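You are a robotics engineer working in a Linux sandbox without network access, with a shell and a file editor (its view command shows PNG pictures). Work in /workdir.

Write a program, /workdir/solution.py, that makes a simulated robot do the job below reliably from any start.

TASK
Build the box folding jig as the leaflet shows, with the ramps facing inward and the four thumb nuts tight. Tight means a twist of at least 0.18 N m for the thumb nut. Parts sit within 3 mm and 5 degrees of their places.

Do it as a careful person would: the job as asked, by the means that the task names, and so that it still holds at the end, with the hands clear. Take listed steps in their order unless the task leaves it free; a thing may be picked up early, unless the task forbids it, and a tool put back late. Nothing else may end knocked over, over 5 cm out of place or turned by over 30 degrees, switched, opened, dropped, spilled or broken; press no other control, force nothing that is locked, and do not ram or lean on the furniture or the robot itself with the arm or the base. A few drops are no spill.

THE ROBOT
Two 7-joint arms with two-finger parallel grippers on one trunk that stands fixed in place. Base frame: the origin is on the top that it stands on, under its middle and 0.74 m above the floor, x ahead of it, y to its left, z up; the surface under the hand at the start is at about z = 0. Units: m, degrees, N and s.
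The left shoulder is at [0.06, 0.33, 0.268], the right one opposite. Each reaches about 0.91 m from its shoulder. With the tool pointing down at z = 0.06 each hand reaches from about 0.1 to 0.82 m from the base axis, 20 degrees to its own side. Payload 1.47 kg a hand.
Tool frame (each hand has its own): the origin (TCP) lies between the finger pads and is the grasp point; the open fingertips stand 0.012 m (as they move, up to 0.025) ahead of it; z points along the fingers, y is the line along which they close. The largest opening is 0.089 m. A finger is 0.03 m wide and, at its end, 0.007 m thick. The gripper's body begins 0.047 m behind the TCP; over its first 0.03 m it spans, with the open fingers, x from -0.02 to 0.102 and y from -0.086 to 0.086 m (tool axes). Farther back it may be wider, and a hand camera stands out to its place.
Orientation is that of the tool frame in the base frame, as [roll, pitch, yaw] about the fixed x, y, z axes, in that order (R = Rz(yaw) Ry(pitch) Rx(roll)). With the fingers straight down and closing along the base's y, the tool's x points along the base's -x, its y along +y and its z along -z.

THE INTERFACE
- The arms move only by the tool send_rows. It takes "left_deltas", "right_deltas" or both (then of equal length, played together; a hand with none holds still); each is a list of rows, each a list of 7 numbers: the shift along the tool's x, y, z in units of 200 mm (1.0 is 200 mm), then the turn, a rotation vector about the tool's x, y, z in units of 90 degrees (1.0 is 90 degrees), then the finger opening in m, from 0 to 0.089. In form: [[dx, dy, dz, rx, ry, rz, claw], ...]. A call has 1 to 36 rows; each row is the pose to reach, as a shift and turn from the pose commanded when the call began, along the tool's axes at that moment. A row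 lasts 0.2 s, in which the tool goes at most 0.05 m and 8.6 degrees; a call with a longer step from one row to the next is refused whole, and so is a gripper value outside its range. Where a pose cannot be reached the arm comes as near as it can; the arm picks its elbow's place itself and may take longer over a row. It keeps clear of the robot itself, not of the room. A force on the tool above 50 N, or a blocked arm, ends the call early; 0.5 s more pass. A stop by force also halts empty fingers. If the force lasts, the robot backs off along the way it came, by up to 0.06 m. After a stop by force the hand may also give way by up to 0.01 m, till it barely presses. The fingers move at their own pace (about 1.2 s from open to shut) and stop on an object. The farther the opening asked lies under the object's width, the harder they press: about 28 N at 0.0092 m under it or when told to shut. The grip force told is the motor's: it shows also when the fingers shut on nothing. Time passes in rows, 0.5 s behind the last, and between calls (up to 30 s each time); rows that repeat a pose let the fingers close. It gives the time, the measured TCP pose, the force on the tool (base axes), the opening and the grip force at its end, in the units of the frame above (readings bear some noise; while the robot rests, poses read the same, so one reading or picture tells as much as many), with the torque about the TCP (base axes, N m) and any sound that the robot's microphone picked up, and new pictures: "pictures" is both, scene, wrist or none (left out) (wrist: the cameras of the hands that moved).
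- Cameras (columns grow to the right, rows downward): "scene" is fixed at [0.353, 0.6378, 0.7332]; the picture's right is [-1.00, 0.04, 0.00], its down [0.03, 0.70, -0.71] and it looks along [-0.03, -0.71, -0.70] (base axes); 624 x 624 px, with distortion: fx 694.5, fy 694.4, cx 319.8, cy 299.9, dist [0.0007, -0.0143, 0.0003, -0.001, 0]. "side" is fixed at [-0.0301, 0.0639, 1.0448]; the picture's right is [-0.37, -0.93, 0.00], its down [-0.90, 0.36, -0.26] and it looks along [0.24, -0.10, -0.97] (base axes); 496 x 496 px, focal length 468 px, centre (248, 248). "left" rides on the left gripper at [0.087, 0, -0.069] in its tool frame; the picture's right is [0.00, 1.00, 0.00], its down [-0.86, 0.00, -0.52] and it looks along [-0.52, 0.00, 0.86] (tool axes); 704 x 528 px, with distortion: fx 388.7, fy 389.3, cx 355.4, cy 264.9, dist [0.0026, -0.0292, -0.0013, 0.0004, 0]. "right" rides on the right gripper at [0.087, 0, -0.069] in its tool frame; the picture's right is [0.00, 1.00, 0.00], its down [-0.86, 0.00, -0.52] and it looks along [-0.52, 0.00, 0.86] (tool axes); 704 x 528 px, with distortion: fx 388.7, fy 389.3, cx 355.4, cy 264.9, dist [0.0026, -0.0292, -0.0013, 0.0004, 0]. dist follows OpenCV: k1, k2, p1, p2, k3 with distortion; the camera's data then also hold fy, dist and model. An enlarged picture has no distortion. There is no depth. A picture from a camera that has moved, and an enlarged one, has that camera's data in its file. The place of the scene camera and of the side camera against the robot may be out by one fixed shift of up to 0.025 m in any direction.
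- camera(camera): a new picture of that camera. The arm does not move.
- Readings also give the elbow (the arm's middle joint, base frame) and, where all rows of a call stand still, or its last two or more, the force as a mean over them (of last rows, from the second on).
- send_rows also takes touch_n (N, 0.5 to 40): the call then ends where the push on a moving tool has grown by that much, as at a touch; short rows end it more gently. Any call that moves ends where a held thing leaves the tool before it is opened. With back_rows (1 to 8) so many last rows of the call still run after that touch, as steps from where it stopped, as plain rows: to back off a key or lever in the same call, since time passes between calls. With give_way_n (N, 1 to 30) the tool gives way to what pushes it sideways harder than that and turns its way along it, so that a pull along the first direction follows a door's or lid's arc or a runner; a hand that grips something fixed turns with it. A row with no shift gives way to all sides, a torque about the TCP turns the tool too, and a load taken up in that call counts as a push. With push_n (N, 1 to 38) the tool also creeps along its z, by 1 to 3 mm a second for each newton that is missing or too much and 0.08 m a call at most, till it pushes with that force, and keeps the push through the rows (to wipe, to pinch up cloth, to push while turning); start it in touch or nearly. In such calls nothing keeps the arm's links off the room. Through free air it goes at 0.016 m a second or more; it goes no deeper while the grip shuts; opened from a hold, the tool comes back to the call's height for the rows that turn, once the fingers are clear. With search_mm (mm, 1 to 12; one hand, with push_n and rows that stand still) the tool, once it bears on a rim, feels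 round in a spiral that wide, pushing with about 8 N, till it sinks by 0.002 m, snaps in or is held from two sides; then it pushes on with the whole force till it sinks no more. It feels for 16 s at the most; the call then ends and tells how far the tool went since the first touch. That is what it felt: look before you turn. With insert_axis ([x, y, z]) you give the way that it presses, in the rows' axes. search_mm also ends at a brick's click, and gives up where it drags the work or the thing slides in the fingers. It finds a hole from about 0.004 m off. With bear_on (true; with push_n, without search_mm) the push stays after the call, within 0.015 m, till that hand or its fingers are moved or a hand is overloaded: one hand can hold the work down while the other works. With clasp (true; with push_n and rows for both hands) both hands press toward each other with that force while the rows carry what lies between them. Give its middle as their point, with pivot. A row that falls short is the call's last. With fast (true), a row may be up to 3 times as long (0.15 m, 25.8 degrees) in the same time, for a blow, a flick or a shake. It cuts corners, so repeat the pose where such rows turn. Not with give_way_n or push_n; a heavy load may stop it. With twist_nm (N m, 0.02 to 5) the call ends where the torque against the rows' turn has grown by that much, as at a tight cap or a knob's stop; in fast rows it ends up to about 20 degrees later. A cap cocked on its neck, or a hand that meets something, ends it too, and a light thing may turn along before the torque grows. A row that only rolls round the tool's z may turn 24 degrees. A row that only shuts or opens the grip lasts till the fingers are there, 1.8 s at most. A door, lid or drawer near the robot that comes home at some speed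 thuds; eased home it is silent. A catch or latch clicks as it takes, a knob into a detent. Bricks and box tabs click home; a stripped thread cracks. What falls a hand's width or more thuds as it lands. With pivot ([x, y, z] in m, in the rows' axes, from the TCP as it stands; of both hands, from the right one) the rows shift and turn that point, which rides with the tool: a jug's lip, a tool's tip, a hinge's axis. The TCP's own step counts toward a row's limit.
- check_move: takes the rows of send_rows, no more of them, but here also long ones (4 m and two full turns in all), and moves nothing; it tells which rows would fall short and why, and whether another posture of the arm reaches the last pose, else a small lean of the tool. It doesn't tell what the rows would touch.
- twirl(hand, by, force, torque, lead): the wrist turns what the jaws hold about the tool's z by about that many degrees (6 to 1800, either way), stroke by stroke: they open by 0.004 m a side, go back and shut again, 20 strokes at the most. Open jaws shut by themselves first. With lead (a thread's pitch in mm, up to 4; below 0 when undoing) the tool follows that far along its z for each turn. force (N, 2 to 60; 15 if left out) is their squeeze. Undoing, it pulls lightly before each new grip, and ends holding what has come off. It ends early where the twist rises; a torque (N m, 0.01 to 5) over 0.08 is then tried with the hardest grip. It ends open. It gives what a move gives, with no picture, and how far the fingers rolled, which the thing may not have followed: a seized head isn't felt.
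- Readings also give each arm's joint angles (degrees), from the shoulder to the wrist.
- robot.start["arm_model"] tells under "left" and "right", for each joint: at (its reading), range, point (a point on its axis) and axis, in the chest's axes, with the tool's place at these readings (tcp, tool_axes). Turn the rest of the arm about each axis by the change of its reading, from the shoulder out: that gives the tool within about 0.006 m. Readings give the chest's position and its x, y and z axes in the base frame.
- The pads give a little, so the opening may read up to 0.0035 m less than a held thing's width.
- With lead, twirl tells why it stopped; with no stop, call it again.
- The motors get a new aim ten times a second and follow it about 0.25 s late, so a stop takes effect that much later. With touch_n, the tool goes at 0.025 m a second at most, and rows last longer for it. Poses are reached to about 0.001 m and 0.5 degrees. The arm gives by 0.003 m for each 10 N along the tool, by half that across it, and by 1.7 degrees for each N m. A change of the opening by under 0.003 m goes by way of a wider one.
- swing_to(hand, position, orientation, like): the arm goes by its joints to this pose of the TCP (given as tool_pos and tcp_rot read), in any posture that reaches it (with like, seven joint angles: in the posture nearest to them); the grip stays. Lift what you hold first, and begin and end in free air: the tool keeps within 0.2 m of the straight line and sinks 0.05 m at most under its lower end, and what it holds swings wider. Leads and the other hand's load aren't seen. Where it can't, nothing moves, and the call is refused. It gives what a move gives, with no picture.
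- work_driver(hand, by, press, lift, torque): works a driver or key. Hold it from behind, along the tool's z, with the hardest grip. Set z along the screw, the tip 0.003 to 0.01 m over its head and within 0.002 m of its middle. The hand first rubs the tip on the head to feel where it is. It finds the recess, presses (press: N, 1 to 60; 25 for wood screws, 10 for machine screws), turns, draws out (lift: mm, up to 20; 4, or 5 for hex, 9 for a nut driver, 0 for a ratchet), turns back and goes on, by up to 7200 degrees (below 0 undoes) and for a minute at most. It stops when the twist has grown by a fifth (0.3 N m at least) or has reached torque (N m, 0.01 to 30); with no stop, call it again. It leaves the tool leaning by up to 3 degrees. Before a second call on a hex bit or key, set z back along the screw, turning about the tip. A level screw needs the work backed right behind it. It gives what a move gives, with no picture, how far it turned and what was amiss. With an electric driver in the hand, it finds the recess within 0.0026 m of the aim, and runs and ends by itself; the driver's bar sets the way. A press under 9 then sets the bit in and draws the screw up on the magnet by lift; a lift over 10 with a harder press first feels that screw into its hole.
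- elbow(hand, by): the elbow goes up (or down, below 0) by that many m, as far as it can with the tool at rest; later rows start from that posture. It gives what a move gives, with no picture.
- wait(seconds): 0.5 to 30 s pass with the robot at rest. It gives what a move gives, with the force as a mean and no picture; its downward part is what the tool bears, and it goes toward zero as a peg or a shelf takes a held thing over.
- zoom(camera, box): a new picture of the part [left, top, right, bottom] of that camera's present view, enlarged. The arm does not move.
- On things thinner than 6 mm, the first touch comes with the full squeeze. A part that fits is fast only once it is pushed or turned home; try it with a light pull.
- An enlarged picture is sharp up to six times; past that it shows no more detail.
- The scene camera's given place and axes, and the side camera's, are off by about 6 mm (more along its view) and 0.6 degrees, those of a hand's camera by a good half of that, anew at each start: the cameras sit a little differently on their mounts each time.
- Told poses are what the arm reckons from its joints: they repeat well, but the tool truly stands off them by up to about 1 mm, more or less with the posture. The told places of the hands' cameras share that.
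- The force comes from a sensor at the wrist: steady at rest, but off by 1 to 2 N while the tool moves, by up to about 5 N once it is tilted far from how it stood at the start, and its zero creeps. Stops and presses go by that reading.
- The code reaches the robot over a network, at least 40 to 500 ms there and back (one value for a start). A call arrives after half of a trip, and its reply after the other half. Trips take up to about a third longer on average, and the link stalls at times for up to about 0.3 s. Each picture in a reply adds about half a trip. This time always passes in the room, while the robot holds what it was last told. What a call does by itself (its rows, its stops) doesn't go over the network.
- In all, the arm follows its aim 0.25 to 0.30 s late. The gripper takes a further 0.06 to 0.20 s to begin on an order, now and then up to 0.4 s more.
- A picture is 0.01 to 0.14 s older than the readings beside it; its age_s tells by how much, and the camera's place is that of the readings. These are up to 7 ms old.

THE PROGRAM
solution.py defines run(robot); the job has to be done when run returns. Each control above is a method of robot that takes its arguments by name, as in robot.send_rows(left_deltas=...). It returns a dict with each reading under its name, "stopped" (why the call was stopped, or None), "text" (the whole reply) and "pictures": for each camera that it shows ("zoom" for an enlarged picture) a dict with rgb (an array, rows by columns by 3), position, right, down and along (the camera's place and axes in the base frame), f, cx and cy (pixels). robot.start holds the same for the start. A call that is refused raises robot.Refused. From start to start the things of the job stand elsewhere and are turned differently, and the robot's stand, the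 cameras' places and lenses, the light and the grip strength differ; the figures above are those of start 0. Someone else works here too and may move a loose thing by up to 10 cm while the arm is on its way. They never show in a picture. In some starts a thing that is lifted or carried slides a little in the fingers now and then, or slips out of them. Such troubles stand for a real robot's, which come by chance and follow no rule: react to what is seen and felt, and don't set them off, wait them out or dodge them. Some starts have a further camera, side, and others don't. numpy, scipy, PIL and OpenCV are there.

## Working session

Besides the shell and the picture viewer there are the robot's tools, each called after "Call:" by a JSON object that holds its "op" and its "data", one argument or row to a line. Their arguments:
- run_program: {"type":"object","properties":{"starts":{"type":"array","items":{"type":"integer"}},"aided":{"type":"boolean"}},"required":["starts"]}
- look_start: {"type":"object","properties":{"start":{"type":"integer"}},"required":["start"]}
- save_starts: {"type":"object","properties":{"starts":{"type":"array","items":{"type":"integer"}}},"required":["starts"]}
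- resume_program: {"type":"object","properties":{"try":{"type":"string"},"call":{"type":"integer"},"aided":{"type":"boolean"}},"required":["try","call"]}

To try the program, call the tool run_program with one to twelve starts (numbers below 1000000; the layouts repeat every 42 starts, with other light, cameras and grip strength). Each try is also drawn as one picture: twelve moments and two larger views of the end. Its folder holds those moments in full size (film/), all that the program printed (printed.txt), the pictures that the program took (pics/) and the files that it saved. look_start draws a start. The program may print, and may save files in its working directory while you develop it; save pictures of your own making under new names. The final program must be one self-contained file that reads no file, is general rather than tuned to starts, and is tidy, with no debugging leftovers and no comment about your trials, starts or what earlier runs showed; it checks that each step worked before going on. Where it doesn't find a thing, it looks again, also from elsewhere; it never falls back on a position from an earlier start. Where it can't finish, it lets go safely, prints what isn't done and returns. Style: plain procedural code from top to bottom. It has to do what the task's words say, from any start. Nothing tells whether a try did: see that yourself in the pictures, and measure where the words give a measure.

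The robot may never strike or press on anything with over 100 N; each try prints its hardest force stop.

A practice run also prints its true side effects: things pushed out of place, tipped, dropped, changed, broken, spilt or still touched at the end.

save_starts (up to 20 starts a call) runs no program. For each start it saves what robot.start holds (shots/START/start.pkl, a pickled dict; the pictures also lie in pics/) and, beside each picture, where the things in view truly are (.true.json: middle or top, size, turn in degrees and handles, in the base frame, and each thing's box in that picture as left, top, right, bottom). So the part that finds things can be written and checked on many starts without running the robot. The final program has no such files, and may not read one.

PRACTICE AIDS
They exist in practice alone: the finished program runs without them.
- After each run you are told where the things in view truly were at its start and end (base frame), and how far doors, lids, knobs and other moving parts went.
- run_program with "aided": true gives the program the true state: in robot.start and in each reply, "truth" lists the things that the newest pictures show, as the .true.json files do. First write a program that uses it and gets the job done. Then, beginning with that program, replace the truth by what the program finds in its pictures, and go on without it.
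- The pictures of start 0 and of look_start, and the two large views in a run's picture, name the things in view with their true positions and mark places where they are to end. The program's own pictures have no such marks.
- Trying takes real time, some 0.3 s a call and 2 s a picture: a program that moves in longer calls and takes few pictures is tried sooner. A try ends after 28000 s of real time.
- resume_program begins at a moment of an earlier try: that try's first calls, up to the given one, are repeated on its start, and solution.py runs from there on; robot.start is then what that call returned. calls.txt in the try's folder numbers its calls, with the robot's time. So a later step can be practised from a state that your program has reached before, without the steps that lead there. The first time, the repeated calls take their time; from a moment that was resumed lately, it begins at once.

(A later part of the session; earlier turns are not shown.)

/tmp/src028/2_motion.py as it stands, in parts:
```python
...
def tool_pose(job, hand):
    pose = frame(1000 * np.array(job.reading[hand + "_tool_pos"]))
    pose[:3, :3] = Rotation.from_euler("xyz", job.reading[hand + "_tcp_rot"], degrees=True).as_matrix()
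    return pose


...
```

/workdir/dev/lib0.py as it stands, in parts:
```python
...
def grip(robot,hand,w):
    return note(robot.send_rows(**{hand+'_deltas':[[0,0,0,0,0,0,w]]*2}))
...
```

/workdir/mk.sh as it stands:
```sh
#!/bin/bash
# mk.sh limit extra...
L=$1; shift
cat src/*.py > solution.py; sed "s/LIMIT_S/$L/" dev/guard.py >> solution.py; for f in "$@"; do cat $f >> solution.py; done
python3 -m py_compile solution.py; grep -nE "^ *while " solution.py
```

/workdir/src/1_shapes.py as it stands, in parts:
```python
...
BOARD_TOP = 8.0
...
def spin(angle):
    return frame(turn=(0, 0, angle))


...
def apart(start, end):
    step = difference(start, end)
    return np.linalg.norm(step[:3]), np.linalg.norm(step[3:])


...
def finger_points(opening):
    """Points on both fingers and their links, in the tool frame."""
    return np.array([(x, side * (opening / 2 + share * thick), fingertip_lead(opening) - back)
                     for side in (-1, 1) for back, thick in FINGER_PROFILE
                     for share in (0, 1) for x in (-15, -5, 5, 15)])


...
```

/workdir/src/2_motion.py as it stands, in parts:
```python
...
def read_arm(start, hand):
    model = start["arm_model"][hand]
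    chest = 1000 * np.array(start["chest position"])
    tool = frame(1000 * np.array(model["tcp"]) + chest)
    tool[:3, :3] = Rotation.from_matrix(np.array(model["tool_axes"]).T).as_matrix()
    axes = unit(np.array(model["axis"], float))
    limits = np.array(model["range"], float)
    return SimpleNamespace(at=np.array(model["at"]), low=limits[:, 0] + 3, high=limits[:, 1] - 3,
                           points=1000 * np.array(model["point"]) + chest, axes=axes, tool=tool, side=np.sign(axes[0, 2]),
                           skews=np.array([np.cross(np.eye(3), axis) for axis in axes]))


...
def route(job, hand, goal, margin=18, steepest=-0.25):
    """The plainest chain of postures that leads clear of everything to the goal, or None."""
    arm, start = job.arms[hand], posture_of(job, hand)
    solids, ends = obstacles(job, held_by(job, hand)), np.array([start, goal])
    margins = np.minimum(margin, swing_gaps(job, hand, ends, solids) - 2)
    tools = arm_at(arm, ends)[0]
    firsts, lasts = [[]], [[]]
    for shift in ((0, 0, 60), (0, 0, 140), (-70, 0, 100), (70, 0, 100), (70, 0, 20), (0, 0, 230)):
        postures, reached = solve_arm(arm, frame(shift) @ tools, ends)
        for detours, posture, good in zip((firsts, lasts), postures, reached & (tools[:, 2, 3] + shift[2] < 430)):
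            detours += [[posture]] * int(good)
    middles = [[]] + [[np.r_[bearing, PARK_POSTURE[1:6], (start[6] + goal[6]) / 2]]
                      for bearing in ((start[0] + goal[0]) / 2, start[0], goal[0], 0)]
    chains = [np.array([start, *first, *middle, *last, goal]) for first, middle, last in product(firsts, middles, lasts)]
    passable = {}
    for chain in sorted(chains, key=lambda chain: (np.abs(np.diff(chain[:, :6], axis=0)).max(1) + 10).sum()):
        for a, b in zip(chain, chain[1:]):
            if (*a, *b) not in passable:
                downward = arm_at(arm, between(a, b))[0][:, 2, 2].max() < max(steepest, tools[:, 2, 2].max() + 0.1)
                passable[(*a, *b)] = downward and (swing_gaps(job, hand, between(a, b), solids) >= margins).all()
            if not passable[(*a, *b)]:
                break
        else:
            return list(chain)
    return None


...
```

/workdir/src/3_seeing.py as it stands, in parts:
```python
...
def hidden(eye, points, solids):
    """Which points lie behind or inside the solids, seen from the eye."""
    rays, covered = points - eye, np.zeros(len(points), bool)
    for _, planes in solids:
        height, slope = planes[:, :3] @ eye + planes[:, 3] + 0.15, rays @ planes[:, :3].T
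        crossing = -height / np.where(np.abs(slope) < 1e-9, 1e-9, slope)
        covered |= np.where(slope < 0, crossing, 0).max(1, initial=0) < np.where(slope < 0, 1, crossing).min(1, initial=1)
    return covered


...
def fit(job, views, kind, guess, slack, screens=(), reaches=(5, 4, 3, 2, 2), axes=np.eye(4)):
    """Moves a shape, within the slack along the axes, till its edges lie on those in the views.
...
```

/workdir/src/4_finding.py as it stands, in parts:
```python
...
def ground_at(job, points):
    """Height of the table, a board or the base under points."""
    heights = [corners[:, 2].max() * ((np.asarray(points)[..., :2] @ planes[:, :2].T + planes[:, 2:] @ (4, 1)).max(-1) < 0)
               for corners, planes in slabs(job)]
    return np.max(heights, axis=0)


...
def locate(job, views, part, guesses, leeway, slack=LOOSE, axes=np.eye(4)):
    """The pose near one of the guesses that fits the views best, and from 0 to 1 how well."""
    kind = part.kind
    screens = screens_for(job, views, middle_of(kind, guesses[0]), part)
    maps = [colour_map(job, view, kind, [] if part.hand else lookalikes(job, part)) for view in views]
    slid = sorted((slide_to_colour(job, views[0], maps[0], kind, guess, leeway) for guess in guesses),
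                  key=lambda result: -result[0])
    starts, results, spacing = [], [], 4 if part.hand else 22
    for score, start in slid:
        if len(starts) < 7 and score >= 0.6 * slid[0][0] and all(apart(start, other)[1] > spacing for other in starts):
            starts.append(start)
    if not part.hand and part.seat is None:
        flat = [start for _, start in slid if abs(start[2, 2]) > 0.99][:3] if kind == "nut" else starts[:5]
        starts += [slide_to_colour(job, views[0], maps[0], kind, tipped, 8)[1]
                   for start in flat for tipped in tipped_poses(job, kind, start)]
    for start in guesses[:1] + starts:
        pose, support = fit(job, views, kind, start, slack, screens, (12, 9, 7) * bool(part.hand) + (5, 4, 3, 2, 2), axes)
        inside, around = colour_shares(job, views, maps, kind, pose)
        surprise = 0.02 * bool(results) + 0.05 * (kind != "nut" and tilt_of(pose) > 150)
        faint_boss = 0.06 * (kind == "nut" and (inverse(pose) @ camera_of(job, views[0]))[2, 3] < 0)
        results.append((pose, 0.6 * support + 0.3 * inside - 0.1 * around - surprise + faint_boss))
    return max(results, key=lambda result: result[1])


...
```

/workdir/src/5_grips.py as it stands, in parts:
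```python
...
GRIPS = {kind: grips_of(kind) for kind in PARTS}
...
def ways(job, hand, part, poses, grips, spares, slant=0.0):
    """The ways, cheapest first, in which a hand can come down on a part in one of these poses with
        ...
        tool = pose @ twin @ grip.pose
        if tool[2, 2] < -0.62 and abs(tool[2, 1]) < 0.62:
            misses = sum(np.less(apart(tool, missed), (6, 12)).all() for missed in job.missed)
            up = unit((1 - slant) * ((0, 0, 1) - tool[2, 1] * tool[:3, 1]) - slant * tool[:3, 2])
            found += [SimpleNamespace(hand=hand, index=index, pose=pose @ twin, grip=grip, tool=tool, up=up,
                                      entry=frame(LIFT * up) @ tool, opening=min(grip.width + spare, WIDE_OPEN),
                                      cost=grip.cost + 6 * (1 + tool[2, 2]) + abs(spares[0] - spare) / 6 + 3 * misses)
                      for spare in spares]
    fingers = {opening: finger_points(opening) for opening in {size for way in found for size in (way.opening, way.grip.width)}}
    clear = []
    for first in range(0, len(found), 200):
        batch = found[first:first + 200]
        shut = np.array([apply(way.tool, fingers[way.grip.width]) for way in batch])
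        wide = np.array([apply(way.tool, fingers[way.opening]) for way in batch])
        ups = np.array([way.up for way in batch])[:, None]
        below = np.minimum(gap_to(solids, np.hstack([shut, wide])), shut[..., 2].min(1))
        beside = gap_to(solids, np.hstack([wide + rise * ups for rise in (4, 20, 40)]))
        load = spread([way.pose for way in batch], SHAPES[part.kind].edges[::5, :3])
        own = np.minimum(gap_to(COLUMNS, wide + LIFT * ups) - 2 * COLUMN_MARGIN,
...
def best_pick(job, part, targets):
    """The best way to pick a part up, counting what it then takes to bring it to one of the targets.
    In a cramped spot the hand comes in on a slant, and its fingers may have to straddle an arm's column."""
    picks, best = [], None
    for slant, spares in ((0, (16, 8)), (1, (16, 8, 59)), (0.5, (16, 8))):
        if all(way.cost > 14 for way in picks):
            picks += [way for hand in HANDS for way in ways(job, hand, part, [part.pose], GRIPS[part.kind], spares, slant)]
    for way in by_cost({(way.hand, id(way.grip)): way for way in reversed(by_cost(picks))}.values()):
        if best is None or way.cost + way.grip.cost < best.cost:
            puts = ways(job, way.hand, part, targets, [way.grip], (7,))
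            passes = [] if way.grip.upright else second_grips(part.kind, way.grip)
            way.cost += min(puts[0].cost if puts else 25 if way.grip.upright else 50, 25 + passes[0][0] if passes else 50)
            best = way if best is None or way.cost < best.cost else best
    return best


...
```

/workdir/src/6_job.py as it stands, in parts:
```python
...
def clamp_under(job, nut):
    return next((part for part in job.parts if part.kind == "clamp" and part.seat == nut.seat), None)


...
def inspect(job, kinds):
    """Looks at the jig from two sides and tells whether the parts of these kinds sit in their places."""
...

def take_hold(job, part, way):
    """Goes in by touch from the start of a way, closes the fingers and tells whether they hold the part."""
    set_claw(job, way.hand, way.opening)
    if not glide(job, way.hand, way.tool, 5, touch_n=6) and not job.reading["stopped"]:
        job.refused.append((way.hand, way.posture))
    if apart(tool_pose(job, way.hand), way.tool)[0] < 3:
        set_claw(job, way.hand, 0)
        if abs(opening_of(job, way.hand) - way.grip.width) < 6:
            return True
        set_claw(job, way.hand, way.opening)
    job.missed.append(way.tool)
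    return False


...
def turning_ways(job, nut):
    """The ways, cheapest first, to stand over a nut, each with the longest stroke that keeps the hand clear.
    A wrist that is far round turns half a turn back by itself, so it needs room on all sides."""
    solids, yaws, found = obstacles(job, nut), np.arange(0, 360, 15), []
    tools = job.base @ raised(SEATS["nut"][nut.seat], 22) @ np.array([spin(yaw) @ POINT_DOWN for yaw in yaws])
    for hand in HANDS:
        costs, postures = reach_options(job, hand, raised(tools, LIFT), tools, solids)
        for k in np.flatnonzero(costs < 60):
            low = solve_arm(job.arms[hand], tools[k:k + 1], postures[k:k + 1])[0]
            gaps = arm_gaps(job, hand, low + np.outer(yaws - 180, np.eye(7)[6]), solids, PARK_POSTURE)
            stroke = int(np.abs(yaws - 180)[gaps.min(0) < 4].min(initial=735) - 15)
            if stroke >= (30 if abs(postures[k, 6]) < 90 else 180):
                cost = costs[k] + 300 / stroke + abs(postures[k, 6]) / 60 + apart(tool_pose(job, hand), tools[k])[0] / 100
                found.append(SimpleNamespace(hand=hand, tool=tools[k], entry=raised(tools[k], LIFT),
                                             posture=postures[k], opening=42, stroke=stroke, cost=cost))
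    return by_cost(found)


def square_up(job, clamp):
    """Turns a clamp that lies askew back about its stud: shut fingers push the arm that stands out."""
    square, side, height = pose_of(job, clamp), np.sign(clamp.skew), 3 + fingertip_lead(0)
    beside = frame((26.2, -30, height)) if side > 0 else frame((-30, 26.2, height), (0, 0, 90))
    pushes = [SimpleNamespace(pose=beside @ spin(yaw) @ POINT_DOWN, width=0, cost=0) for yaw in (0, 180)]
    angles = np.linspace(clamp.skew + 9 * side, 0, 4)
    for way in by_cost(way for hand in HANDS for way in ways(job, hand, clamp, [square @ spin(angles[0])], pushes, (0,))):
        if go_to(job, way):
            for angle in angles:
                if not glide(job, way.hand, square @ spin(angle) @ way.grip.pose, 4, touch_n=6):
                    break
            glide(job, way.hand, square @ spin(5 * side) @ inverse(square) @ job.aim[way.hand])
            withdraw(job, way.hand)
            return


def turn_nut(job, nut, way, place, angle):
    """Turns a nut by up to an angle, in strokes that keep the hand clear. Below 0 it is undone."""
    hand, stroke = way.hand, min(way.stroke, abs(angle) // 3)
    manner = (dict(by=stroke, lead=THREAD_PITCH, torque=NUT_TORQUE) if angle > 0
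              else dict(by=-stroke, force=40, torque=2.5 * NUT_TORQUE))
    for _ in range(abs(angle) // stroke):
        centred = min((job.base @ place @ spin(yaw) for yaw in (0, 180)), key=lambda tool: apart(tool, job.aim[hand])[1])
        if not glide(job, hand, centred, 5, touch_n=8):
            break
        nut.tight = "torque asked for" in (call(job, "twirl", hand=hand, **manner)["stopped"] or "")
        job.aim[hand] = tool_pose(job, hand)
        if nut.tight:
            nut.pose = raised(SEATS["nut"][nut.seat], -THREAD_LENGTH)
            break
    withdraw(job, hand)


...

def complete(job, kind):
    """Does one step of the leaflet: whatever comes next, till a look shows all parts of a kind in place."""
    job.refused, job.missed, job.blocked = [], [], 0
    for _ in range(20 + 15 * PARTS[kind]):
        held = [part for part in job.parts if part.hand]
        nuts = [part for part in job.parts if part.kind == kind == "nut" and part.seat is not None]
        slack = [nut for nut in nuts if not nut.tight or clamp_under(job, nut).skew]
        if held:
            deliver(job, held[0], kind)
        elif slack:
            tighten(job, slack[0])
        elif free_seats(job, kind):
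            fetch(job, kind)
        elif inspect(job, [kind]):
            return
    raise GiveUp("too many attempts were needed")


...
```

```bash
cd /workdir && python3 - <<'E'
import sys; sys.path.insert(0,'dev'); from ed import *
sub('''def complete(job, kind):''','''def slack_nuts(job, kind):
    """In the step of the nuts: those on their studs that are not tight, or that hold a clamp askew."""
    nuts = [part for part in job.parts if part.kind == kind == "nut" and part.seat is not None]
    return [nut for nut in nuts if not nut.tight or clamp_under(job, nut).skew]


def complete(job, kind):''')
sub('''        held = [part for part in job.parts if part.hand]
        nuts = [part for part in job.parts if part.kind == kind == "nut" and part.seat is not None]
        slack = [nut for nut in nuts if not nut.tight or clamp_under(job, nut).skew]
''','''        held, slack = [part for part in job.parts if part.hand], slack_nuts(job, kind)
''')
sub("        elif inspect(job, [kind]):\n","        elif inspect(job, [kind]) and not slack_nuts(job, kind):\n")
sub('''                           points=1000 * np.array(model["point"]) + chest, axes=axes, tool=tool, side=np.sign(axes[0, 2]),
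                           skews=''','''                           points=1000 * np.array(model["point"]) + chest, axes=axes, tool=tool,
                           side=np.sign(axes[0, 2]), skews=''')
sub('''    chains = [np.array([start, *first, *middle, *last, goal]) for first, middle, last in product(firsts, middles, lasts)]
''','''    chains = [np.array([start, *first, *middle, *last, goal])
              for first, middle, last in product(firsts, middles, lasts)]
''')
sub('''        covered |= np.where(slope < 0, crossing, 0).max(1, initial=0) < np.where(slope < 0, 1, crossing).min(1, initial=1)
''','''        enters, leaves = np.where(slope < 0, crossing, 0), np.where(slope < 0, 1, crossing)
        covered |= enters.max(1, initial=0) < leaves.min(1, initial=1)
''')
sub('''    heights = [corners[:, 2].max() * ((np.asarray(points)[..., :2] @ planes[:, :2].T + planes[:, 2:] @ (4, 1)).max(-1) < 0)
''','''    plan = np.asarray(points)[..., :2]
    heights = [corners[:, 2].max() * ((plan @ planes[:, :2].T + planes[:, 2:] @ (BOARD_TOP / 2, 1)).max(-1) < 0)
''')
sub('''        pose, support = fit(job, views, kind, start, slack, screens, (12, 9, 7) * bool(part.hand) + (5, 4, 3, 2, 2), axes)
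''','''        reaches = (12, 9, 7) * bool(part.hand) + (5, 4, 3, 2, 2)
        pose, support = fit(job, views, kind, start, slack, screens, reaches, axes)
''')
sub('''            picks += [way for hand in HANDS for way in ways(job, hand, part, [part.pose], GRIPS[part.kind], spares, slant)]
''','''            picks += [way for hand in HANDS
                      for way in ways(job, hand, part, [part.pose], GRIPS[part.kind], spares, slant)]
''')
sub('''    fingers = {opening: finger_points(opening) for opening in {size for way in found for size in (way.opening, way.grip.width)}}
    clear = []
''','''    openings = {opening for way in found for opening in (way.opening, way.grip.width)}
    fingers, clear = {opening: finger_points(opening) for opening in openings}, []
''')
sub('''            way.cost += min(puts[0].cost if puts else 25 if way.grip.upright else 50, 25 + passes[0][0] if passes else 50)
''','''            alone = puts[0].cost if puts else 25 if way.grip.upright else 50
            way.cost += min(alone, 25 + passes[0][0] if passes else 50)
''')
sub('''                cost = costs[k] + 300 / stroke + abs(postures[k, 6]) / 60 + apart(tool_pose(job, hand), tools[k])[0] / 100
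''','''                distance = apart(tool_pose(job, hand), tools[k])[0]
                cost = costs[k] + 300 / stroke + abs(postures[k, 6]) / 60 + distance / 100
''')
sub('''    for way in by_cost(way for hand in HANDS for way in ways(job, hand, clamp, [square @ spin(angles[0])], pushes, (0,))):
''','''    askew = square @ spin(angles[0])
    for way in by_cost(way for hand in HANDS for way in ways(job, hand, clamp, [askew], pushes, (0,))):
''')
sub('''        centred = min((job.base @ place @ spin(yaw) for yaw in (0, 180)), key=lambda tool: apart(tool, job.aim[hand])[1])
''','''        centred = min((job.base @ place @ spin(yaw) for yaw in (0, 180)),
                      key=lambda tool: apart(tool, job.aim[hand])[1])
''')
E
awk 'length>120{print FILENAME": "FNR": "length}' src/*.py
cat src/*.py > /tmp/all.py; python3 - <<'E'
import ast,collections
t=ast.parse(open('/tmp/all.py').read())
loads=collections.Counter(n.id for n in ast.walk(t) if isinstance(n,ast.Name) and isinstance(n.ctx,ast.Load))
for n in t.body:
    names=[n.name] if isinstance(n,(ast.FunctionDef,ast.ClassDef)) else [x.id for x in ast.walk(n) if isinstance(x,ast.Name) and isinstance(x.ctx,ast.Store)] if isinstance(n,ast.Assign) else [a.asname or a.name for a in n.names] if isinstance(n,(ast.Import,ast.ImportFrom)) else []
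    for x in names:
        if not loads[x]: print('unused',x)
    if isinstance(n,ast.FunctionDef):
        l={x.id for x in ast.walk(n) if isinstance(x,ast.Name) and isinstance(x.ctx,ast.Load)}
        s={x.id for x in ast.walk(n) if isinstance(x,ast.Name) and isinstance(x.ctx,ast.Store)}|{a.arg for a in n.args.args}
        if s-l-{'_'}: print(n.name,s-l-{'_'})
attrs=collections.Counter(n.attr for n in ast.walk(t) if isinstance(n,ast.Attribute) and isinstance(n.ctx,ast.Load))
for n in ast.walk(t):
    if isinstance(n,ast.Call) and getattr(n.func,'id','')=='SimpleNamespace':
        for k in n.keywords:
            if not attrs[k.arg]: print('attr',k.arg)
E
./mk.sh 4200
```

```text
route {'detours'}
sweep {'score'}
take_hold {'part'}
unused run
```

```bash
cd /workdir && python3 - <<'E'
import sys; sys.path.insert(0,'dev'); from ed import *
sub('take_hold(job, part, ','take_hold(job, ',3)
E
./mk.sh 4200; rm -rf /tmp/src032; cp -r src /tmp/src032
```

```text
(no output)
```

Call:
{"op": "run_program", "data": {
  "starts": [126,128,129,130,132,136,139,140,142,143,146,153]
}}

```text
start 126: the program ran to its end; ended at 1320 s after 352 calls; force stops 0; side effects: none; picture: runs/032_start126/film.png
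truly, at the start (base frame, m): jig base middle [0.348, -0.07, 0.036], turned -90.0 degrees; long fence middle [0.511, 0.264, 0.034], turned -137.0 degrees; short fence middle [0.135, -0.031, 0.022], turned 88.0 degrees; long fence middle [0.135, 0.174, 0.026], turned -74.0 degrees; short fence middle [0.358, 0.134, 0.03], turned -173.0 degrees; corner clamp middle [0.501, -0.486, 0.006], turned -32.0 degrees; corner clamp middle [0.357, -0.288, 0.014], turned 130.0 degrees; corner clamp middle [0.164, -0.29, 0.006], turned 60.0 degrees; corner clamp middle [0.288, -0.515, 0.006], turned 42.0 degrees; thumb nut middle [0.43, -0.346, 0.015], turned -4.0 degrees; thumb nut middle [0.667, -0.326, 0.007], turned -111.0 degrees; thumb nut middle [0.097, -0.211, 0.007], turned 123.0 degrees; thumb nut middle [0.574, -0.355, 0.007], turned 44.0 degrees; jig leaflet middle [0.628, -0.046, 0.133], turned -91.0 degrees; clamp board middle [0.368, -0.325, 0.004], turned -90.0 degrees; fence board middle [0.368, 0.185, 0.004], turned -90.0 degrees
truly, at the end (base frame, m): jig base middle [0.347, -0.07, 0.036], turned -90.0 degrees; long fence middle [0.27, -0.07, 0.054], turned 90.0 degrees; short fence middle [0.347, 0.028, 0.05], turned 0.0 degrees; long fence middle [0.426, -0.07, 0.054], turned -90.0 degrees; short fence middle [0.348, -0.169, 0.05], turned -180.0 degrees; corner clamp middle [0.413, 0.016, 0.05], turned 0.0 degrees; corner clamp middle [0.414, -0.156, 0.05], turned -90.0 degrees; corner clamp middle [0.282, 0.017, 0.05], turned 90.0 degrees; corner clamp middle [0.281, -0.156, 0.05], turned 180.0 degrees; thumb nut middle [0.428, -0.171, 0.063], turned -5.0 degrees; thumb nut middle [0.428, 0.031, 0.063], turned -100.0 degrees; thumb nut middle [0.266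, -0.171, 0.063], turned 76.0 degrees; thumb nut middle [0.266, 0.031, 0.063], turned 88.0 degrees; clamp board middle [0.368, -0.325, 0.004], turned -90.0 degrees
The jig is built and its four thumb nuts are tight.

start 128: the program ran to its end; ended at 1418 s after 343 calls; force stops 0; side effects: none; picture: runs/032_start128/film.png
truly, at the start (base frame, m): jig base middle [0.348, -0.27, 0.036], turned -90.0 degrees; long fence middle [0.47, -0.015, 0.034], turned -90.0 degrees; short fence middle [0.143, -0.023, 0.022], turned 112.0 degrees; long fence middle [0.37, 0.056, 0.034], turned -85.0 degrees; short fence middle [0.269, 0.045, 0.03], turned 96.0 degrees; corner clamp middle [0.451, -0.567, 0.014], turned 141.0 degrees; corner clamp middle [0.403, -0.463, 0.014], turned -56.0 degrees; corner clamp middle [0.127, -0.542, 0.006], turned -57.0 degrees; corner clamp middle [0.16, -0.18, 0.006], turned 134.0 degrees; thumb nut middle [0.622, -0.551, 0.007], turned -158.0 degrees; thumb nut middle [0.557, -0.521, 0.007], turned 140.0 degrees; thumb nut middle [0.344, -0.716, 0.007], turned 72.0 degrees; thumb nut middle [0.265, -0.685, 0.007], turned -29.0 degrees; fence board middle [0.368, -0.015, 0.004], turned -90.0 degrees; clamp board middle [0.368, -0.525, 0.004], turned -90.0 degrees; jig leaflet middle [0.615, -0.257, 0.133], turned -91.0 degrees
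truly, at the end (base frame, m): jig base middle [0.348, -0.27, 0.036], turned -90.0 degrees; long fence middle [0.426, -0.27, 0.054], turned -90.0 degrees; short fence middle [0.348, -0.171, 0.05], turned 0.0 degrees; long fence middle [0.27, -0.27, 0.054], turned 90.0 degrees; short fence middle [0.348, -0.368, 0.05], turned -180.0 degrees; corner clamp middle [0.415, -0.183, 0.05], turned 0.0 degrees; corner clamp middle [0.414, -0.356, 0.05], turned -90.0 degrees; corner clamp middle [0.283, -0.356, 0.05], turned 180.0 degrees; corner clamp middle [0.282, -0.183, 0.05], turned 90.0 degrees; thumb nut middle [0.429, -0.169, 0.063], turned -114.0 degrees; thumb nut middle [0.429, -0.371, 0.063], turned 172.0 degrees; thumb nut middle [0.267, -0.169, 0.063], turned -125.0 degrees; thumb nut middle [0.267, -0.371, 0.063], turned 0.0 degrees; clamp board middle [0.368, -0.525, 0.004], turned -90.0 degrees
The jig is built and its four thumb nuts are tight.

start 129: the program ran to its end; ended at 1338 s after 353 calls; force stops 0; side effects: none; picture: runs/032_start129/film.png
truly, at the start (base frame, m): jig base middle [0.33, 0.007, 0.036], turned -6.0 degrees; long fence middle [0.595, 0.357, 0.026], turned -126.0 degrees; short fence middle [0.4, 0.264, 0.03], turned -90.0 degrees; long fence middle [0.332, 0.265, 0.034], turned -90.0 degrees; short fence middle [0.237, 0.279, 0.03], turned -19.0 degrees; corner clamp middle [0.311, -0.194, 0.014], turned 71.0 degrees; corner clamp middle [0.674, -0.245, 0.006], turned 140.0 degrees; corner clamp middle [0.443, -0.224, 0.014], turned -15.0 degrees; corner clamp middle [0.389, -0.373, 0.006], turned 157.0 degrees; thumb nut middle [0.585, -0.251, 0.007], turned 70.0 degrees; thumb nut middle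 [0.311, -0.389, 0.007], turned 179.0 degrees; thumb nut middle [0.256, -0.371, 0.007], turned 41.0 degrees; thumb nut middle [0.238, -0.233, 0.015], turned 165.0 degrees; clamp board middle [0.368, -0.225, 0.004], turned -90.0 degrees; jig leaflet middle [0.634, 0.039, 0.133], turned -90.0 degrees; fence board middle [0.366, 0.265, 0.004], turned -90.0 degrees
truly, at the end (base frame, m): jig base middle [0.33, 0.007, 0.036], turned -6.0 degrees; long fence middle [0.338, 0.084, 0.054], turned -6.0 degrees; short fence middle [0.428, -0.003, 0.05], turned -96.0 degrees; long fence middle [0.322, -0.071, 0.054], turned 174.0 degrees; short fence middle [0.233, 0.018, 0.05], turned 84.0 degrees; corner clamp middle [0.238, -0.049, 0.05], turned 174.0 degrees; corner clamp middle [0.423, 0.065, 0.05], turned -6.0 degrees; corner clamp middle [0.252, 0.082, 0.05], turned 84.0 degrees; corner clamp middle [0.409, -0.067, 0.05], turned -96.0 degrees; thumb nut middle [0.422, -0.084, 0.063], turned 95.0 degrees; thumb nut middle [0.221, -0.063, 0.063], turned -52.0 degrees; thumb nut middle [0.238, 0.098, 0.063], turned -46.0 degrees; thumb nut middle [0.439, 0.077, 0.063], turned -155.0 degrees; yellow t-shirt middle [0.3, -0.693, 0.011], its own corners (two of the hem, then the upper outer ends) [[0.328, -0.803, 0.013], [0.253, -0.802, 0.007], [0.234, -0.723, 0.009], [0.364, -0.722, 0.011]], the middle of its top edge [0.305, -0.804, 0.009], 28% lying open; red t-shirt middle [0.09, -0.693, 0.011], its own corners (two of the hem, then the upper outer ends) [[0.118, -0.803, 0.013], [0.043, -0.802, 0.007], [0.024, -0.723, 0.009], [0.154, -0.722, 0.011]], the middle of its top edge [0.095, -0.805, 0.009], 29% lying open
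The jig is built and its four thumb nuts are tight.

start 130: the program ran to its end; ended at 1248 s after 355 calls; force stops 0; side effects: none; picture: runs/032_start130/film.png
truly, at the start (base frame, m): jig base middle [0.255, -0.17, 0.036], turned 98.0 degrees; long fence middle [0.495, 0.182, 0.033], turned -112.0 degrees; short fence middle [0.346, 0.088, 0.03], turned 86.0 degrees; long fence middle [0.216, 0.187, 0.026], turned -160.0 degrees; short fence middle [0.192, 0.038, 0.027], turned -28.0 degrees; corner clamp middle [0.421, -0.387, 0.014], turned 150.0 degrees; corner clamp middle [0.434, -0.566, 0.006], turned 89.0 degrees; corner clamp middle [0.134, -0.447, 0.006], turned 27.0 degrees; corner clamp middle [0.252, -0.416, 0.014], turned -128.0 degrees; thumb nut middle [0.347, -0.521, 0.012], turned -72.0 degrees; thumb nut middle [0.256, -0.579, 0.007], turned -86.0 degrees; thumb nut middle [0.269, -0.504, 0.015], turned 13.0 degrees; thumb nut middle [0.432, -0.164, 0.007], turned -46.0 degrees; jig leaflet middle [0.617, -0.182, 0.133], turned -91.0 degrees; fence board middle [0.368, 0.085, 0.004], turned -90.0 degrees; red t-shirt middle [0.09, -0.893, 0.011], its own corners (two of the hem, then the upper outer ends) [[0.118, -1.003, 0.013], [0.042, -1.002, 0.007], [0.024, -0.923, 0.009], [0.153, -0.922, 0.011]], the middle of its top edge [0.095, -1.005, 0.009], 29% lying open
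truly, at the end (base frame, m): jig base middle [0.255, -0.17, 0.036], turned 98.0 degrees; long fence middle [0.178, -0.182, 0.054], turned 98.0 degrees; short fence middle [0.269, -0.267, 0.05], turned -171.0 degrees; long fence middle [0.332, -0.159, 0.054], turned -82.0 degrees; short fence middle [0.241, -0.073, 0.05], turned 8.0 degrees; corner clamp middle [0.308, -0.076, 0.05], turned 8.0 degrees; corner clamp middle [0.177, -0.094, 0.05], turned 98.0 degrees; corner clamp middle [0.202, -0.265, 0.05], turned -172.0 degrees; corner clamp middle [0.333, -0.246, 0.05], turned -82.0 degrees; thumb nut middle [0.16, -0.082, 0.063], turned -53.0 degrees; thumb nut middle [0.349, -0.258, 0.063], turned -50.0 degrees; thumb nut middle [0.32, -0.059, 0.063], turned 82.0 degrees; thumb nut middle [0.189, -0.282, 0.071], turned 38.0 degrees; clamp board middle [0.368, -0.425, 0.004], turned -90.0 degrees
Not finished: a thumb nut could not be tightened. Not in place: nothing. Tight thumb nuts: 3 of 4.

start 132: the program ran to its end; ended at 1370 s after 352 calls; force stops 0; side effects: none; picture: runs/032_start132/film.png
truly, at the start (base frame, m): jig base middle [0.348, 0.03, 0.036], turned -90.0 degrees; long fence middle [0.552, 0.384, 0.03], turned 46.0 degrees; short fence middle [0.237, 0.242, 0.03], turned -82.0 degrees; long fence middle [0.411, 0.369, 0.034], turned 65.0 degrees; short fence middle [0.195, 0.379, 0.028], turned -55.0 degrees; corner clamp middle [0.292, -0.325, 0.012], turned 115.0 degrees; corner clamp middle [0.602, -0.27, 0.006], turned -113.0 degrees; corner clamp middle [0.509, -0.382, 0.006], turned -162.0 degrees; corner clamp middle [0.244, -0.21, 0.014], turned 28.0 degrees; thumb nut middle [0.373, -0.209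, 0.015], turned 155.0 degrees; thumb nut middle [0.441, -0.274, 0.015], turned -136.0 degrees; thumb nut middle [0.152, -0.097, 0.007], turned 123.0 degrees; thumb nut middle [0.225, -0.325, 0.01], turned 175.0 degrees; yellow t-shirt middle [0.3, -0.693, 0.011], its own corners (two of the hem, then the upper outer ends) [[0.328, -0.803, 0.013], [0.252, -0.802, 0.007], [0.234, -0.723, 0.009], [0.363, -0.722, 0.011]], the middle of its top edge [0.305, -0.805, 0.009], 28% lying open; jig leaflet middle [0.614, 0.025, 0.133], turned -91.0 degrees; red t-shirt middle [0.09, -0.693, 0.011], its own corners (two of the hem, then the upper outer ends) [[0.118, -0.803, 0.013], [0.042, -0.802, 0.007], [0.024, -0.723, 0.009], [0.153, -0.722, 0.011]], the middle of its top edge [0.095, -0.805, 0.009], 29% lying open
truly, at the end (base frame, m): jig base middle [0.348, 0.03, 0.036], turned -90.0 degrees; long fence middle [0.426, 0.03, 0.054], turned -90.0 degrees; short fence middle [0.348, -0.068, 0.05], turned -180.0 degrees; long fence middle [0.27, 0.03, 0.054], turned 90.0 degrees; short fence middle [0.349, 0.128, 0.05], turned 0.0 degrees; corner clamp middle [0.415, 0.117, 0.05], turned 0.0 degrees; corner clamp middle [0.415, -0.056, 0.05], turned -90.0 degrees; corner clamp middle [0.282, -0.055, 0.05], turned 180.0 degrees; corner clamp middle [0.282, 0.117, 0.05], turned 90.0 degrees; thumb nut middle [0.267, 0.131, 0.063], turned -177.0 degrees; thumb nut middle [0.429, 0.131, 0.063], turned -122.0 degrees; thumb nut middle [0.429, -0.071, 0.063], turned 136.0 degrees; thumb nut middle [0.267, -0.071, 0.063], turned -179.0 degrees; yellow t-shirt middle [0.3, -0.693, 0.011], its own corners (two of the hem, then the upper outer ends) [[0.328, -0.803, 0.013], [0.252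, -0.802, 0.007], [0.234, -0.723, 0.009], [0.363, -0.722, 0.011]], the middle of its top edge [0.305, -0.805, 0.009], 28% lying open; fence board middle [0.356, 0.302, 0.004], turned -88.0 degrees; red t-shirt middle [0.09, -0.693, 0.011], its own corners (two of the hem, then the upper outer ends) [[0.118, -0.803, 0.013], [0.042, -0.802, 0.007], [0.024, -0.723, 0.009], [0.153, -0.722, 0.011]], the middle of its top edge [0.095, -0.805, 0.009], 29% lying open
The jig is built and its four thumb nuts are tight.

start 136: the program ran to its end; ended at 1491 s after 436 calls; force stops 0; side effects: none; picture: runs/032_start136/film.png
truly, at the start (base frame, m): jig base middle [0.253, 0.136, 0.036], turned 178.0 degrees; long fence middle [0.492, 0.482, 0.033], turned 91.0 degrees; short fence middle [0.402, 0.385, 0.03], turned -90.0 degrees; long fence middle [0.334, 0.385, 0.034], turned -90.0 degrees; short fence middle [0.202, 0.379, 0.022], turned -88.0 degrees; corner clamp middle [0.106, -0.197, 0.006], turned -107.0 degrees; corner clamp middle [0.469, -0.266, 0.006], turned -9.0 degrees; corner clamp middle [0.457, 0.082, 0.006], turned 46.0 degrees; corner clamp middle [0.266, -0.086, 0.014], turned 102.0 degrees; thumb nut middle [0.261, -0.26, 0.007], turned -26.0 degrees; thumb nut middle [0.413, -0.025, 0.009], turned -8.0 degrees; thumb nut middle [0.353, -0.309, 0.007], turned -21.0 degrees; thumb nut middle [0.594, -0.161, 0.007], turned 166.0 degrees; clamp board middle [0.368, -0.125, 0.004], turned -90.0 degrees; jig leaflet middle [0.626, 0.11, 0.133], turned -92.0 degrees; fence board middle [0.368, 0.385, 0.004], turned -90.0 degrees
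truly, at the end (base frame, m): jig base middle [0.252, 0.136, 0.036], turned 178.0 degrees; long fence middle [0.249, 0.057, 0.054], turned 178.0 degrees; short fence middle [0.35, 0.131, 0.05], turned -92.0 degrees; long fence middle [0.256, 0.213, 0.054], turned -2.0 degrees; short fence middle [0.154, 0.14, 0.05], turned 87.0 degrees; corner clamp middle [0.169, 0.205, 0.05], turned 87.0 degrees; corner clamp middle [0.341, 0.199, 0.05], turned -2.0 degrees; corner clamp middle [0.336, 0.066, 0.05], turned -92.0 degrees; corner clamp middle [0.163, 0.072, 0.05], turned 177.0 degrees; thumb nut middle [0.356, 0.212, 0.063], turned -46.0 degrees; thumb nut middle [0.148, 0.059, 0.063], turned -73.0 degrees; thumb nut middle [0.155, 0.221, 0.063], turned 2.0 degrees; thumb nut middle [0.349, 0.05, 0.063], turned -153.0 degrees; yellow t-shirt middle [0.3, -0.593, 0.011], its own corners (two of the hem, then the upper outer ends) [[0.328, -0.703, 0.013], [0.253, -0.702, 0.007], [0.234, -0.623, 0.009], [0.364, -0.622, 0.011]], the middle of its top edge [0.305, -0.704, 0.009], 28% lying open; fence board middle [0.368, 0.385, 0.004], turned -90.0 degrees; red t-shirt middle [0.09, -0.593, 0.011], its own corners (two of the hem, then the upper outer ends) [[0.118, -0.703, 0.013], [0.043, -0.702, 0.007], [0.024, -0.623, 0.009], [0.154, -0.622, 0.011]], the middle of its top edge [0.095, -0.705, 0.009], 29% lying open
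The jig is built and its four thumb nuts are tight.

start 139: the program ran to its end; ended at 1713 s after 441 calls; force stops 0; side effects: none; picture: runs/032_start139/film.png
truly, at the start (base frame, m): jig base middle [0.298, -0.22, 0.036], turned -90.0 degrees; long fence middle [0.47, 0.118, 0.033], turned -31.0 degrees; short fence middle [0.208, 0.139, 0.029], turned 111.0 degrees; long fence middle [0.328, -0.003, 0.034], turned 2.0 degrees; short fence middle [0.097, -0.027, 0.022], turned 68.0 degrees; corner clamp middle [0.472, -0.555, 0.011], turned 3.0 degrees; corner clamp middle [0.352, -0.431, 0.014], turned -90.0 degrees; corner clamp middle [0.209, -0.542, 0.014], turned 135.0 degrees; corner clamp middle [0.532, -0.457, 0.006], turned 177.0 degrees; thumb nut middle [0.284, -0.485, 0.015], turned -84.0 degrees; thumb nut middle [0.297, -0.544, 0.015], turned 89.0 degrees; thumb nut middle [0.435, -0.477, 0.015], turned -72.0 degrees; thumb nut middle [0.315, -0.631, 0.007], turned 113.0 degrees; jig leaflet middle [0.579, -0.195, 0.133], turned -90.0 degrees; fence board middle [0.318, 0.035, 0.004], turned -90.0 degrees; red t-shirt middle [0.04, -0.943, 0.011], its own corners (two of the hem, then the upper outer ends) [[0.068, -1.053, 0.013], [-0.008, -1.052, 0.007], [-0.026, -0.973, 0.009], [0.103, -0.972, 0.011]], the middle of its top edge [0.045, -1.055, 0.009], 29% lying open
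truly, at the end (base frame, m): jig base middle [0.298, -0.22, 0.036], turned -90.0 degrees; long fence middle [0.376, -0.22, 0.054], turned -90.0 degrees; short fence middle [0.299, -0.121, 0.05], turned 0.0 degrees; long fence middle [0.22, -0.219, 0.054], turned 90.0 degrees; short fence middle [0.298, -0.318, 0.05], turned -180.0 degrees; corner clamp middle [0.364, -0.306, 0.05], turned -91.0 degrees; corner clamp middle [0.364, -0.134, 0.05], turned 0.0 degrees; corner clamp middle [0.232, -0.133, 0.05], turned 90.0 degrees; corner clamp middle [0.232, -0.305, 0.05], turned -180.0 degrees; thumb nut middle [0.379, -0.321, 0.063], turned -56.0 degrees; thumb nut middle [0.217, -0.119, 0.063], turned 72.0 degrees; thumb nut middle [0.379, -0.119, 0.063], turned -42.0 degrees; thumb nut middle [0.217, -0.321, 0.063], turned -99.0 degrees; clamp board middle [0.318, -0.475, 0.004], turned -90.0 degrees
The jig is built and its four thumb nuts are tight.

start 140: the program ran to its end; ended at 1450 s after 388 calls; force stops 0; side effects: none; picture: runs/032_start140/film.png
truly, at the start (base frame, m): jig base middle [0.315, -0.064, 0.036], turned 171.0 degrees; long fence middle [0.538, 0.211, 0.031], turned 153.0 degrees; short fence middle [0.389, 0.181, 0.03], turned -88.0 degrees; long fence middle [0.271, 0.318, 0.015], turned 176.0 degrees; short fence middle [0.238, 0.164, 0.03], turned -122.0 degrees; corner clamp middle [0.408, -0.486, 0.006], turned 61.0 degrees; corner clamp middle [0.402, -0.281, 0.014], turned -90.0 degrees; corner clamp middle [0.579, -0.345, 0.006], turned 69.0 degrees; corner clamp middle [0.251, -0.244, 0.014], turned -137.0 degrees; thumb nut middle [0.331, -0.225, 0.009], turned 144.0 degrees; thumb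 nut middle [0.155, -0.267, 0.007], turned -76.0 degrees; thumb nut middle [0.166, -0.347, 0.007], turned 69.0 degrees; thumb nut middle [0.325, -0.463, 0.007], turned 88.0 degrees; jig leaflet middle [0.608, -0.07, 0.133], turned -90.0 degrees; yellow t-shirt middle [0.3, -0.793, 0.011], its own corners (two of the hem, then the upper outer ends) [[0.328, -0.903, 0.013], [0.252, -0.902, 0.007], [0.234, -0.823, 0.009], [0.363, -0.822, 0.011]], the middle of its top edge [0.305, -0.905, 0.009], 28% lying open; red t-shirt middle [0.09, -0.793, 0.011], its own corners (two of the hem, then the upper outer ends) [[0.118, -0.903, 0.013], [0.042, -0.902, 0.007], [0.024, -0.823, 0.009], [0.153, -0.822, 0.011]], the middle of its top edge [0.095, -0.905, 0.009], 29% lying open
truly, at the end (base frame, m): jig base middle [0.315, -0.063, 0.036], turned 171.0 degrees; long fence middle [0.328, 0.013, 0.054], turned -9.0 degrees; short fence middle [0.218, -0.048, 0.05], turned 81.0 degrees; long fence middle [0.302, -0.14, 0.054], turned 171.0 degrees; short fence middle [0.411, -0.078, 0.05], turned -99.0 degrees; corner clamp middle [0.411, -0.012, 0.05], turned -9.0 degrees; corner clamp middle [0.241, 0.016, 0.05], turned 81.0 degrees; corner clamp middle [0.219, -0.116, 0.05], turned 171.0 degrees; corner clamp middle [0.39, -0.143, 0.05], turned -99.0 degrees; thumb nut middle [0.427, 0.001, 0.063], turned -172.0 degrees; thumb nut middle [0.202, -0.127, 0.063], turned -177.0 degrees; thumb nut middle [0.228, 0.033, 0.063], turned -18.0 degrees; thumb nut middle [0.401, -0.159, 0.063], turned 168.0 degrees; clamp board middle [0.368, -0.325, 0.004], turned -90.0 degrees
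The jig is built and its four thumb nuts are tight.

start 142: the program ran to its end; ended at 1313 s after 383 calls; force stops 0; side effects: none; picture: runs/032_start142/film.png
truly, at the start (base frame, m): jig base middle [0.348, 0.13, 0.036], turned -90.0 degrees; long fence middle [0.533, 0.442, 0.032], turned -147.0 degrees; short fence middle [0.337, 0.326, 0.03], turned 179.0 degrees; long fence middle [0.137, 0.174, 0.026], turned 115.0 degrees; short fence middle [0.191, 0.49, 0.015], turned 63.0 degrees; corner clamp middle [0.267, -0.276, 0.006], turned 174.0 degrees; corner clamp middle [0.147, -0.158, 0.006], turned 165.0 degrees; corner clamp middle [0.326, -0.162, 0.014], turned -4.0 degrees; corner clamp middle [0.131, 0.006, 0.006], turned 79.0 degrees; thumb nut middle [0.443, -0.249, 0.007], turned -107.0 degrees; thumb nut middle [0.465, -0.163, 0.015], turned 159.0 degrees; thumb nut middle [0.166, -0.082, 0.007], turned 40.0 degrees; thumb nut middle [0.269, -0.093, 0.015], turned 104.0 degrees; clamp board middle [0.368, -0.125, 0.004], turned -90.0 degrees; jig leaflet middle [0.618, 0.099, 0.133], turned -88.0 degrees; fence board middle [0.366, 0.395, 0.004], turned -91.0 degrees
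truly, at the end (base frame, m): jig base middle [0.347, 0.13, 0.036], turned -90.0 degrees; long fence middle [0.269, 0.13, 0.054], turned 90.0 degrees; short fence middle [0.348, 0.032, 0.05], turned 180.0 degrees; long fence middle [0.426, 0.13, 0.054], turned -90.0 degrees; short fence middle [0.348, 0.228, 0.05], turned 0.0 degrees; corner clamp middle [0.282, 0.044, 0.05], turned 180.0 degrees; corner clamp middle [0.414, 0.044, 0.05], turned -90.0 degrees; corner clamp middle [0.414, 0.216, 0.05], turned 0.0 degrees; corner clamp middle [0.282, 0.217, 0.05], turned 90.0 degrees; thumb nut middle [0.429, 0.231, 0.063], turned -79.0 degrees; thumb nut middle [0.428, 0.029, 0.063], turned 135.0 degrees; thumb nut middle [0.267, 0.231, 0.063], turned 24.0 degrees; thumb nut middle [0.266, 0.029, 0.063], turned 88.0 degrees; yellow t-shirt middle [0.3, -0.593, 0.011], its own corners (two of the hem, then the upper outer ends) [[0.328, -0.703, 0.013], [0.253, -0.702, 0.007], [0.234, -0.623, 0.009], [0.364, -0.622, 0.011]], the middle of its top edge [0.305, -0.704, 0.009], 28% lying open; fence board middle [0.366, 0.395, 0.004], turned -91.0 degrees; red t-shirt middle [0.09, -0.593, 0.011], its own corners (two of the hem, then the upper outer ends) [[0.118, -0.703, 0.013], [0.043, -0.702, 0.007], [0.024, -0.623, 0.009], [0.154, -0.622, 0.011]], the middle of its top edge [0.095, -0.705, 0.009], 29% lying open
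The jig is built and its four thumb nuts are tight.

start 143: the program ran to its end; ended at 1788 s after 469 calls; force stops 0; side effects: none; picture: runs/032_start143/film.png
truly, at the start (base frame, m): jig base middle [0.298, -0.22, 0.036], turned -90.0 degrees; long fence middle [0.416, 0.042, 0.034], turned -92.0 degrees; short fence middle [0.348, 0.044, 0.03], turned -92.0 degrees; long fence middle [0.28, 0.047, 0.034], turned -92.0 degrees; short fence middle [0.166, 0.045, 0.029], turned 8.0 degrees; corner clamp middle [0.458, -0.576, 0.014], turned -8.0 degrees; corner clamp middle [0.221, -0.465, 0.014], turned -13.0 degrees; corner clamp middle [0.083, -0.492, 0.006], turned -124.0 degrees; corner clamp middle [0.102, -0.606, 0.006], turned -176.0 degrees; thumb nut middle [0.247, -0.401, 0.015], turned -79.0 degrees; thumb nut middle [0.545, -0.478, 0.007], turned -83.0 degrees; thumb nut middle [0.38, -0.598, 0.007], turned 96.0 degrees; thumb nut middle [0.191, -0.379, 0.012], turned 4.0 degrees; jig leaflet middle [0.573, -0.21, 0.133], turned -92.0 degrees; fence board middle [0.314, 0.046, 0.004], turned -92.0 degrees; red t-shirt middle [0.04, -0.943, 0.011], its own corners (two of the hem, then the upper outer ends) [[0.068, -1.053, 0.013], [-0.008, -1.052, 0.007], [-0.026, -0.973, 0.009], [0.103, -0.972, 0.011]], the middle of its top edge [0.045, -1.055, 0.009], 29% lying open
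truly, at the end (base frame, m): jig base middle [0.298, -0.22, 0.036], turned -90.0 degrees; long fence middle [0.375, -0.22, 0.054], turned -90.0 degrees; short fence middle [0.298, -0.318, 0.05], turned -180.0 degrees; long fence middle [0.22, -0.221, 0.054], turned 90.0 degrees; short fence middle [0.297, -0.122, 0.05], turned 0.0 degrees; corner clamp middle [0.232, -0.307, 0.05], turned -179.0 degrees; corner clamp middle [0.232, -0.133, 0.05], turned 90.0 degrees; corner clamp middle [0.364, -0.133, 0.05], turned 0.0 degrees; corner clamp middle [0.365, -0.306, 0.05], turned -90.0 degrees; thumb nut middle [0.379, -0.119, 0.063], turned 42.0 degrees; thumb nut middle [0.379, -0.321, 0.063], turned -39.0 degrees; thumb nut middle [0.217, -0.119, 0.063], turned 94.0 degrees; thumb nut middle [0.217, -0.321, 0.063], turned -85.0 degrees; clamp board middle [0.318, -0.475, 0.004], turned -90.0 degrees
The jig is built and its four thumb nuts are tight.

start 146: the program ran to its end; ended at 1417 s after 375 calls; force stops 0; side effects: none; picture: runs/032_start146/film.png
truly, at the start (base frame, m): jig base middle [0.348, 0.03, 0.036], turned -90.0 degrees; long fence middle [0.461, 0.276, 0.034], turned -95.0 degrees; short fence middle [0.354, 0.332, 0.03], turned -165.0 degrees; long fence middle [0.25, 0.231, 0.034], turned 21.0 degrees; short fence middle [0.228, 0.352, 0.03], turned 85.0 degrees; corner clamp middle [0.283, -0.396, 0.006], turned -3.0 degrees; corner clamp middle [0.178, -0.167, 0.011], turned -145.0 degrees; corner clamp middle [0.307, -0.26, 0.014], turned -89.0 degrees; corner clamp middle [0.568, -0.317, 0.006], turned -179.0 degrees; thumb nut middle [0.391, -0.353, 0.007], turned 92.0 degrees; thumb nut middle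 [0.448, -0.2, 0.015], turned -176.0 degrees; thumb nut middle [0.384, -0.203, 0.015], turned -79.0 degrees; thumb nut middle [0.151, -0.051, 0.007], turned 27.0 degrees; clamp board middle [0.34, -0.215, 0.004], turned -89.0 degrees; fence board middle [0.36, 0.286, 0.004], turned -95.0 degrees; jig leaflet middle [0.633, -0.023, 0.133], turned -90.0 degrees
truly, at the end (base frame, m): jig base middle [0.348, 0.03, 0.036], turned -90.0 degrees; long fence middle [0.427, 0.03, 0.054], turned -90.0 degrees; short fence middle [0.348, -0.068, 0.05], turned -180.0 degrees; long fence middle [0.27, 0.031, 0.054], turned 90.0 degrees; short fence middle [0.348, 0.128, 0.05], turned 0.0 degrees; corner clamp middle [0.283, 0.117, 0.05], turned 90.0 degrees; corner clamp middle [0.415, -0.056, 0.05], turned -90.0 degrees; corner clamp middle [0.414, 0.117, 0.05], turned 0.0 degrees; corner clamp middle [0.283, -0.056, 0.05], turned -180.0 degrees; thumb nut middle [0.429, -0.071, 0.063], turned 107.0 degrees; thumb nut middle [0.429, 0.131, 0.063], turned -165.0 degrees; thumb nut middle [0.267, 0.131, 0.063], turned -50.0 degrees; thumb nut middle [0.267, -0.071, 0.063], turned 11.0 degrees; yellow t-shirt middle [0.3, -0.693, 0.011], its own corners (two of the hem, then the upper outer ends) [[0.328, -0.803, 0.013], [0.253, -0.802, 0.007], [0.234, -0.723, 0.009], [0.364, -0.722, 0.011]], the middle of its top edge [0.305, -0.804, 0.009], 28% lying open; fence board middle [0.36, 0.286, 0.004], turned -95.0 degrees; red t-shirt middle [0.09, -0.693, 0.011], its own corners (two of the hem, then the upper outer ends) [[0.118, -0.803, 0.013], [0.043, -0.802, 0.007], [0.024, -0.723, 0.009], [0.154, -0.722, 0.011]], the middle of its top edge [0.095, -0.805, 0.009], 29% lying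 open
The jig is built and its four thumb nuts are tight.

start 153: the program ran to its end; ended at 1487 s after 385 calls; force stops 0; side effects: none; picture: runs/032_start153/film.png
truly, at the start (base frame, m): jig base middle [0.348, -0.17, 0.036], turned -90.0 degrees; long fence middle [0.545, 0.128, 0.031], turned 17.0 degrees; short fence middle [0.35, 0.045, 0.03], turned -70.0 degrees; long fence middle [0.189, 0.14, 0.026], turned -93.0 degrees; short fence middle [0.173, 0.014, 0.026], turned 0.0 degrees; corner clamp middle [0.395, -0.46, 0.014], turned 175.0 degrees; corner clamp middle [0.149, -0.496, 0.006], turned -9.0 degrees; corner clamp middle [0.66, -0.404, 0.006], turned 176.0 degrees; corner clamp middle [0.206, -0.394, 0.01], turned 90.0 degrees; thumb nut middle [0.318, -0.491, 0.015], turned 40.0 degrees; thumb nut middle [0.425, -0.372, 0.015], turned -167.0 degrees; thumb nut middle [0.171, -0.167, 0.007], turned -153.0 degrees; thumb nut middle [0.558, -0.562, 0.007], turned -157.0 degrees; clamp board middle [0.368, -0.425, 0.004], turned -90.0 degrees; jig leaflet middle [0.624, -0.137, 0.133], turned -92.0 degrees; fence board middle [0.356, 0.1, 0.004], turned -89.0 degrees
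truly, at the end (base frame, m): jig base middle [0.348, -0.17, 0.036], turned -90.0 degrees; long fence middle [0.425, -0.17, 0.054], turned -90.0 degrees; short fence middle [0.348, -0.268, 0.05], turned 180.0 degrees; long fence middle [0.27, -0.169, 0.054], turned 90.0 degrees; short fence middle [0.348, -0.072, 0.05], turned 0.0 degrees; corner clamp middle [0.415, -0.255, 0.05], turned -90.0 degrees; corner clamp middle [0.282, -0.083, 0.05], turned 90.0 degrees; corner clamp middle [0.415, -0.083, 0.05], turned 0.0 degrees; corner clamp middle [0.282, -0.256, 0.05], turned -179.0 degrees; thumb nut middle [0.267, -0.271, 0.063], turned -34.0 degrees; thumb nut middle [0.429, -0.271, 0.063], turned 175.0 degrees; thumb nut middle [0.267, -0.069, 0.063], turned 99.0 degrees; thumb nut middle [0.429, -0.069, 0.063], turned -116.0 degrees; clamp board middle [0.368, -0.425, 0.004], turned -90.0 degrees
The jig is built and its four thumb nuts are tight.
```

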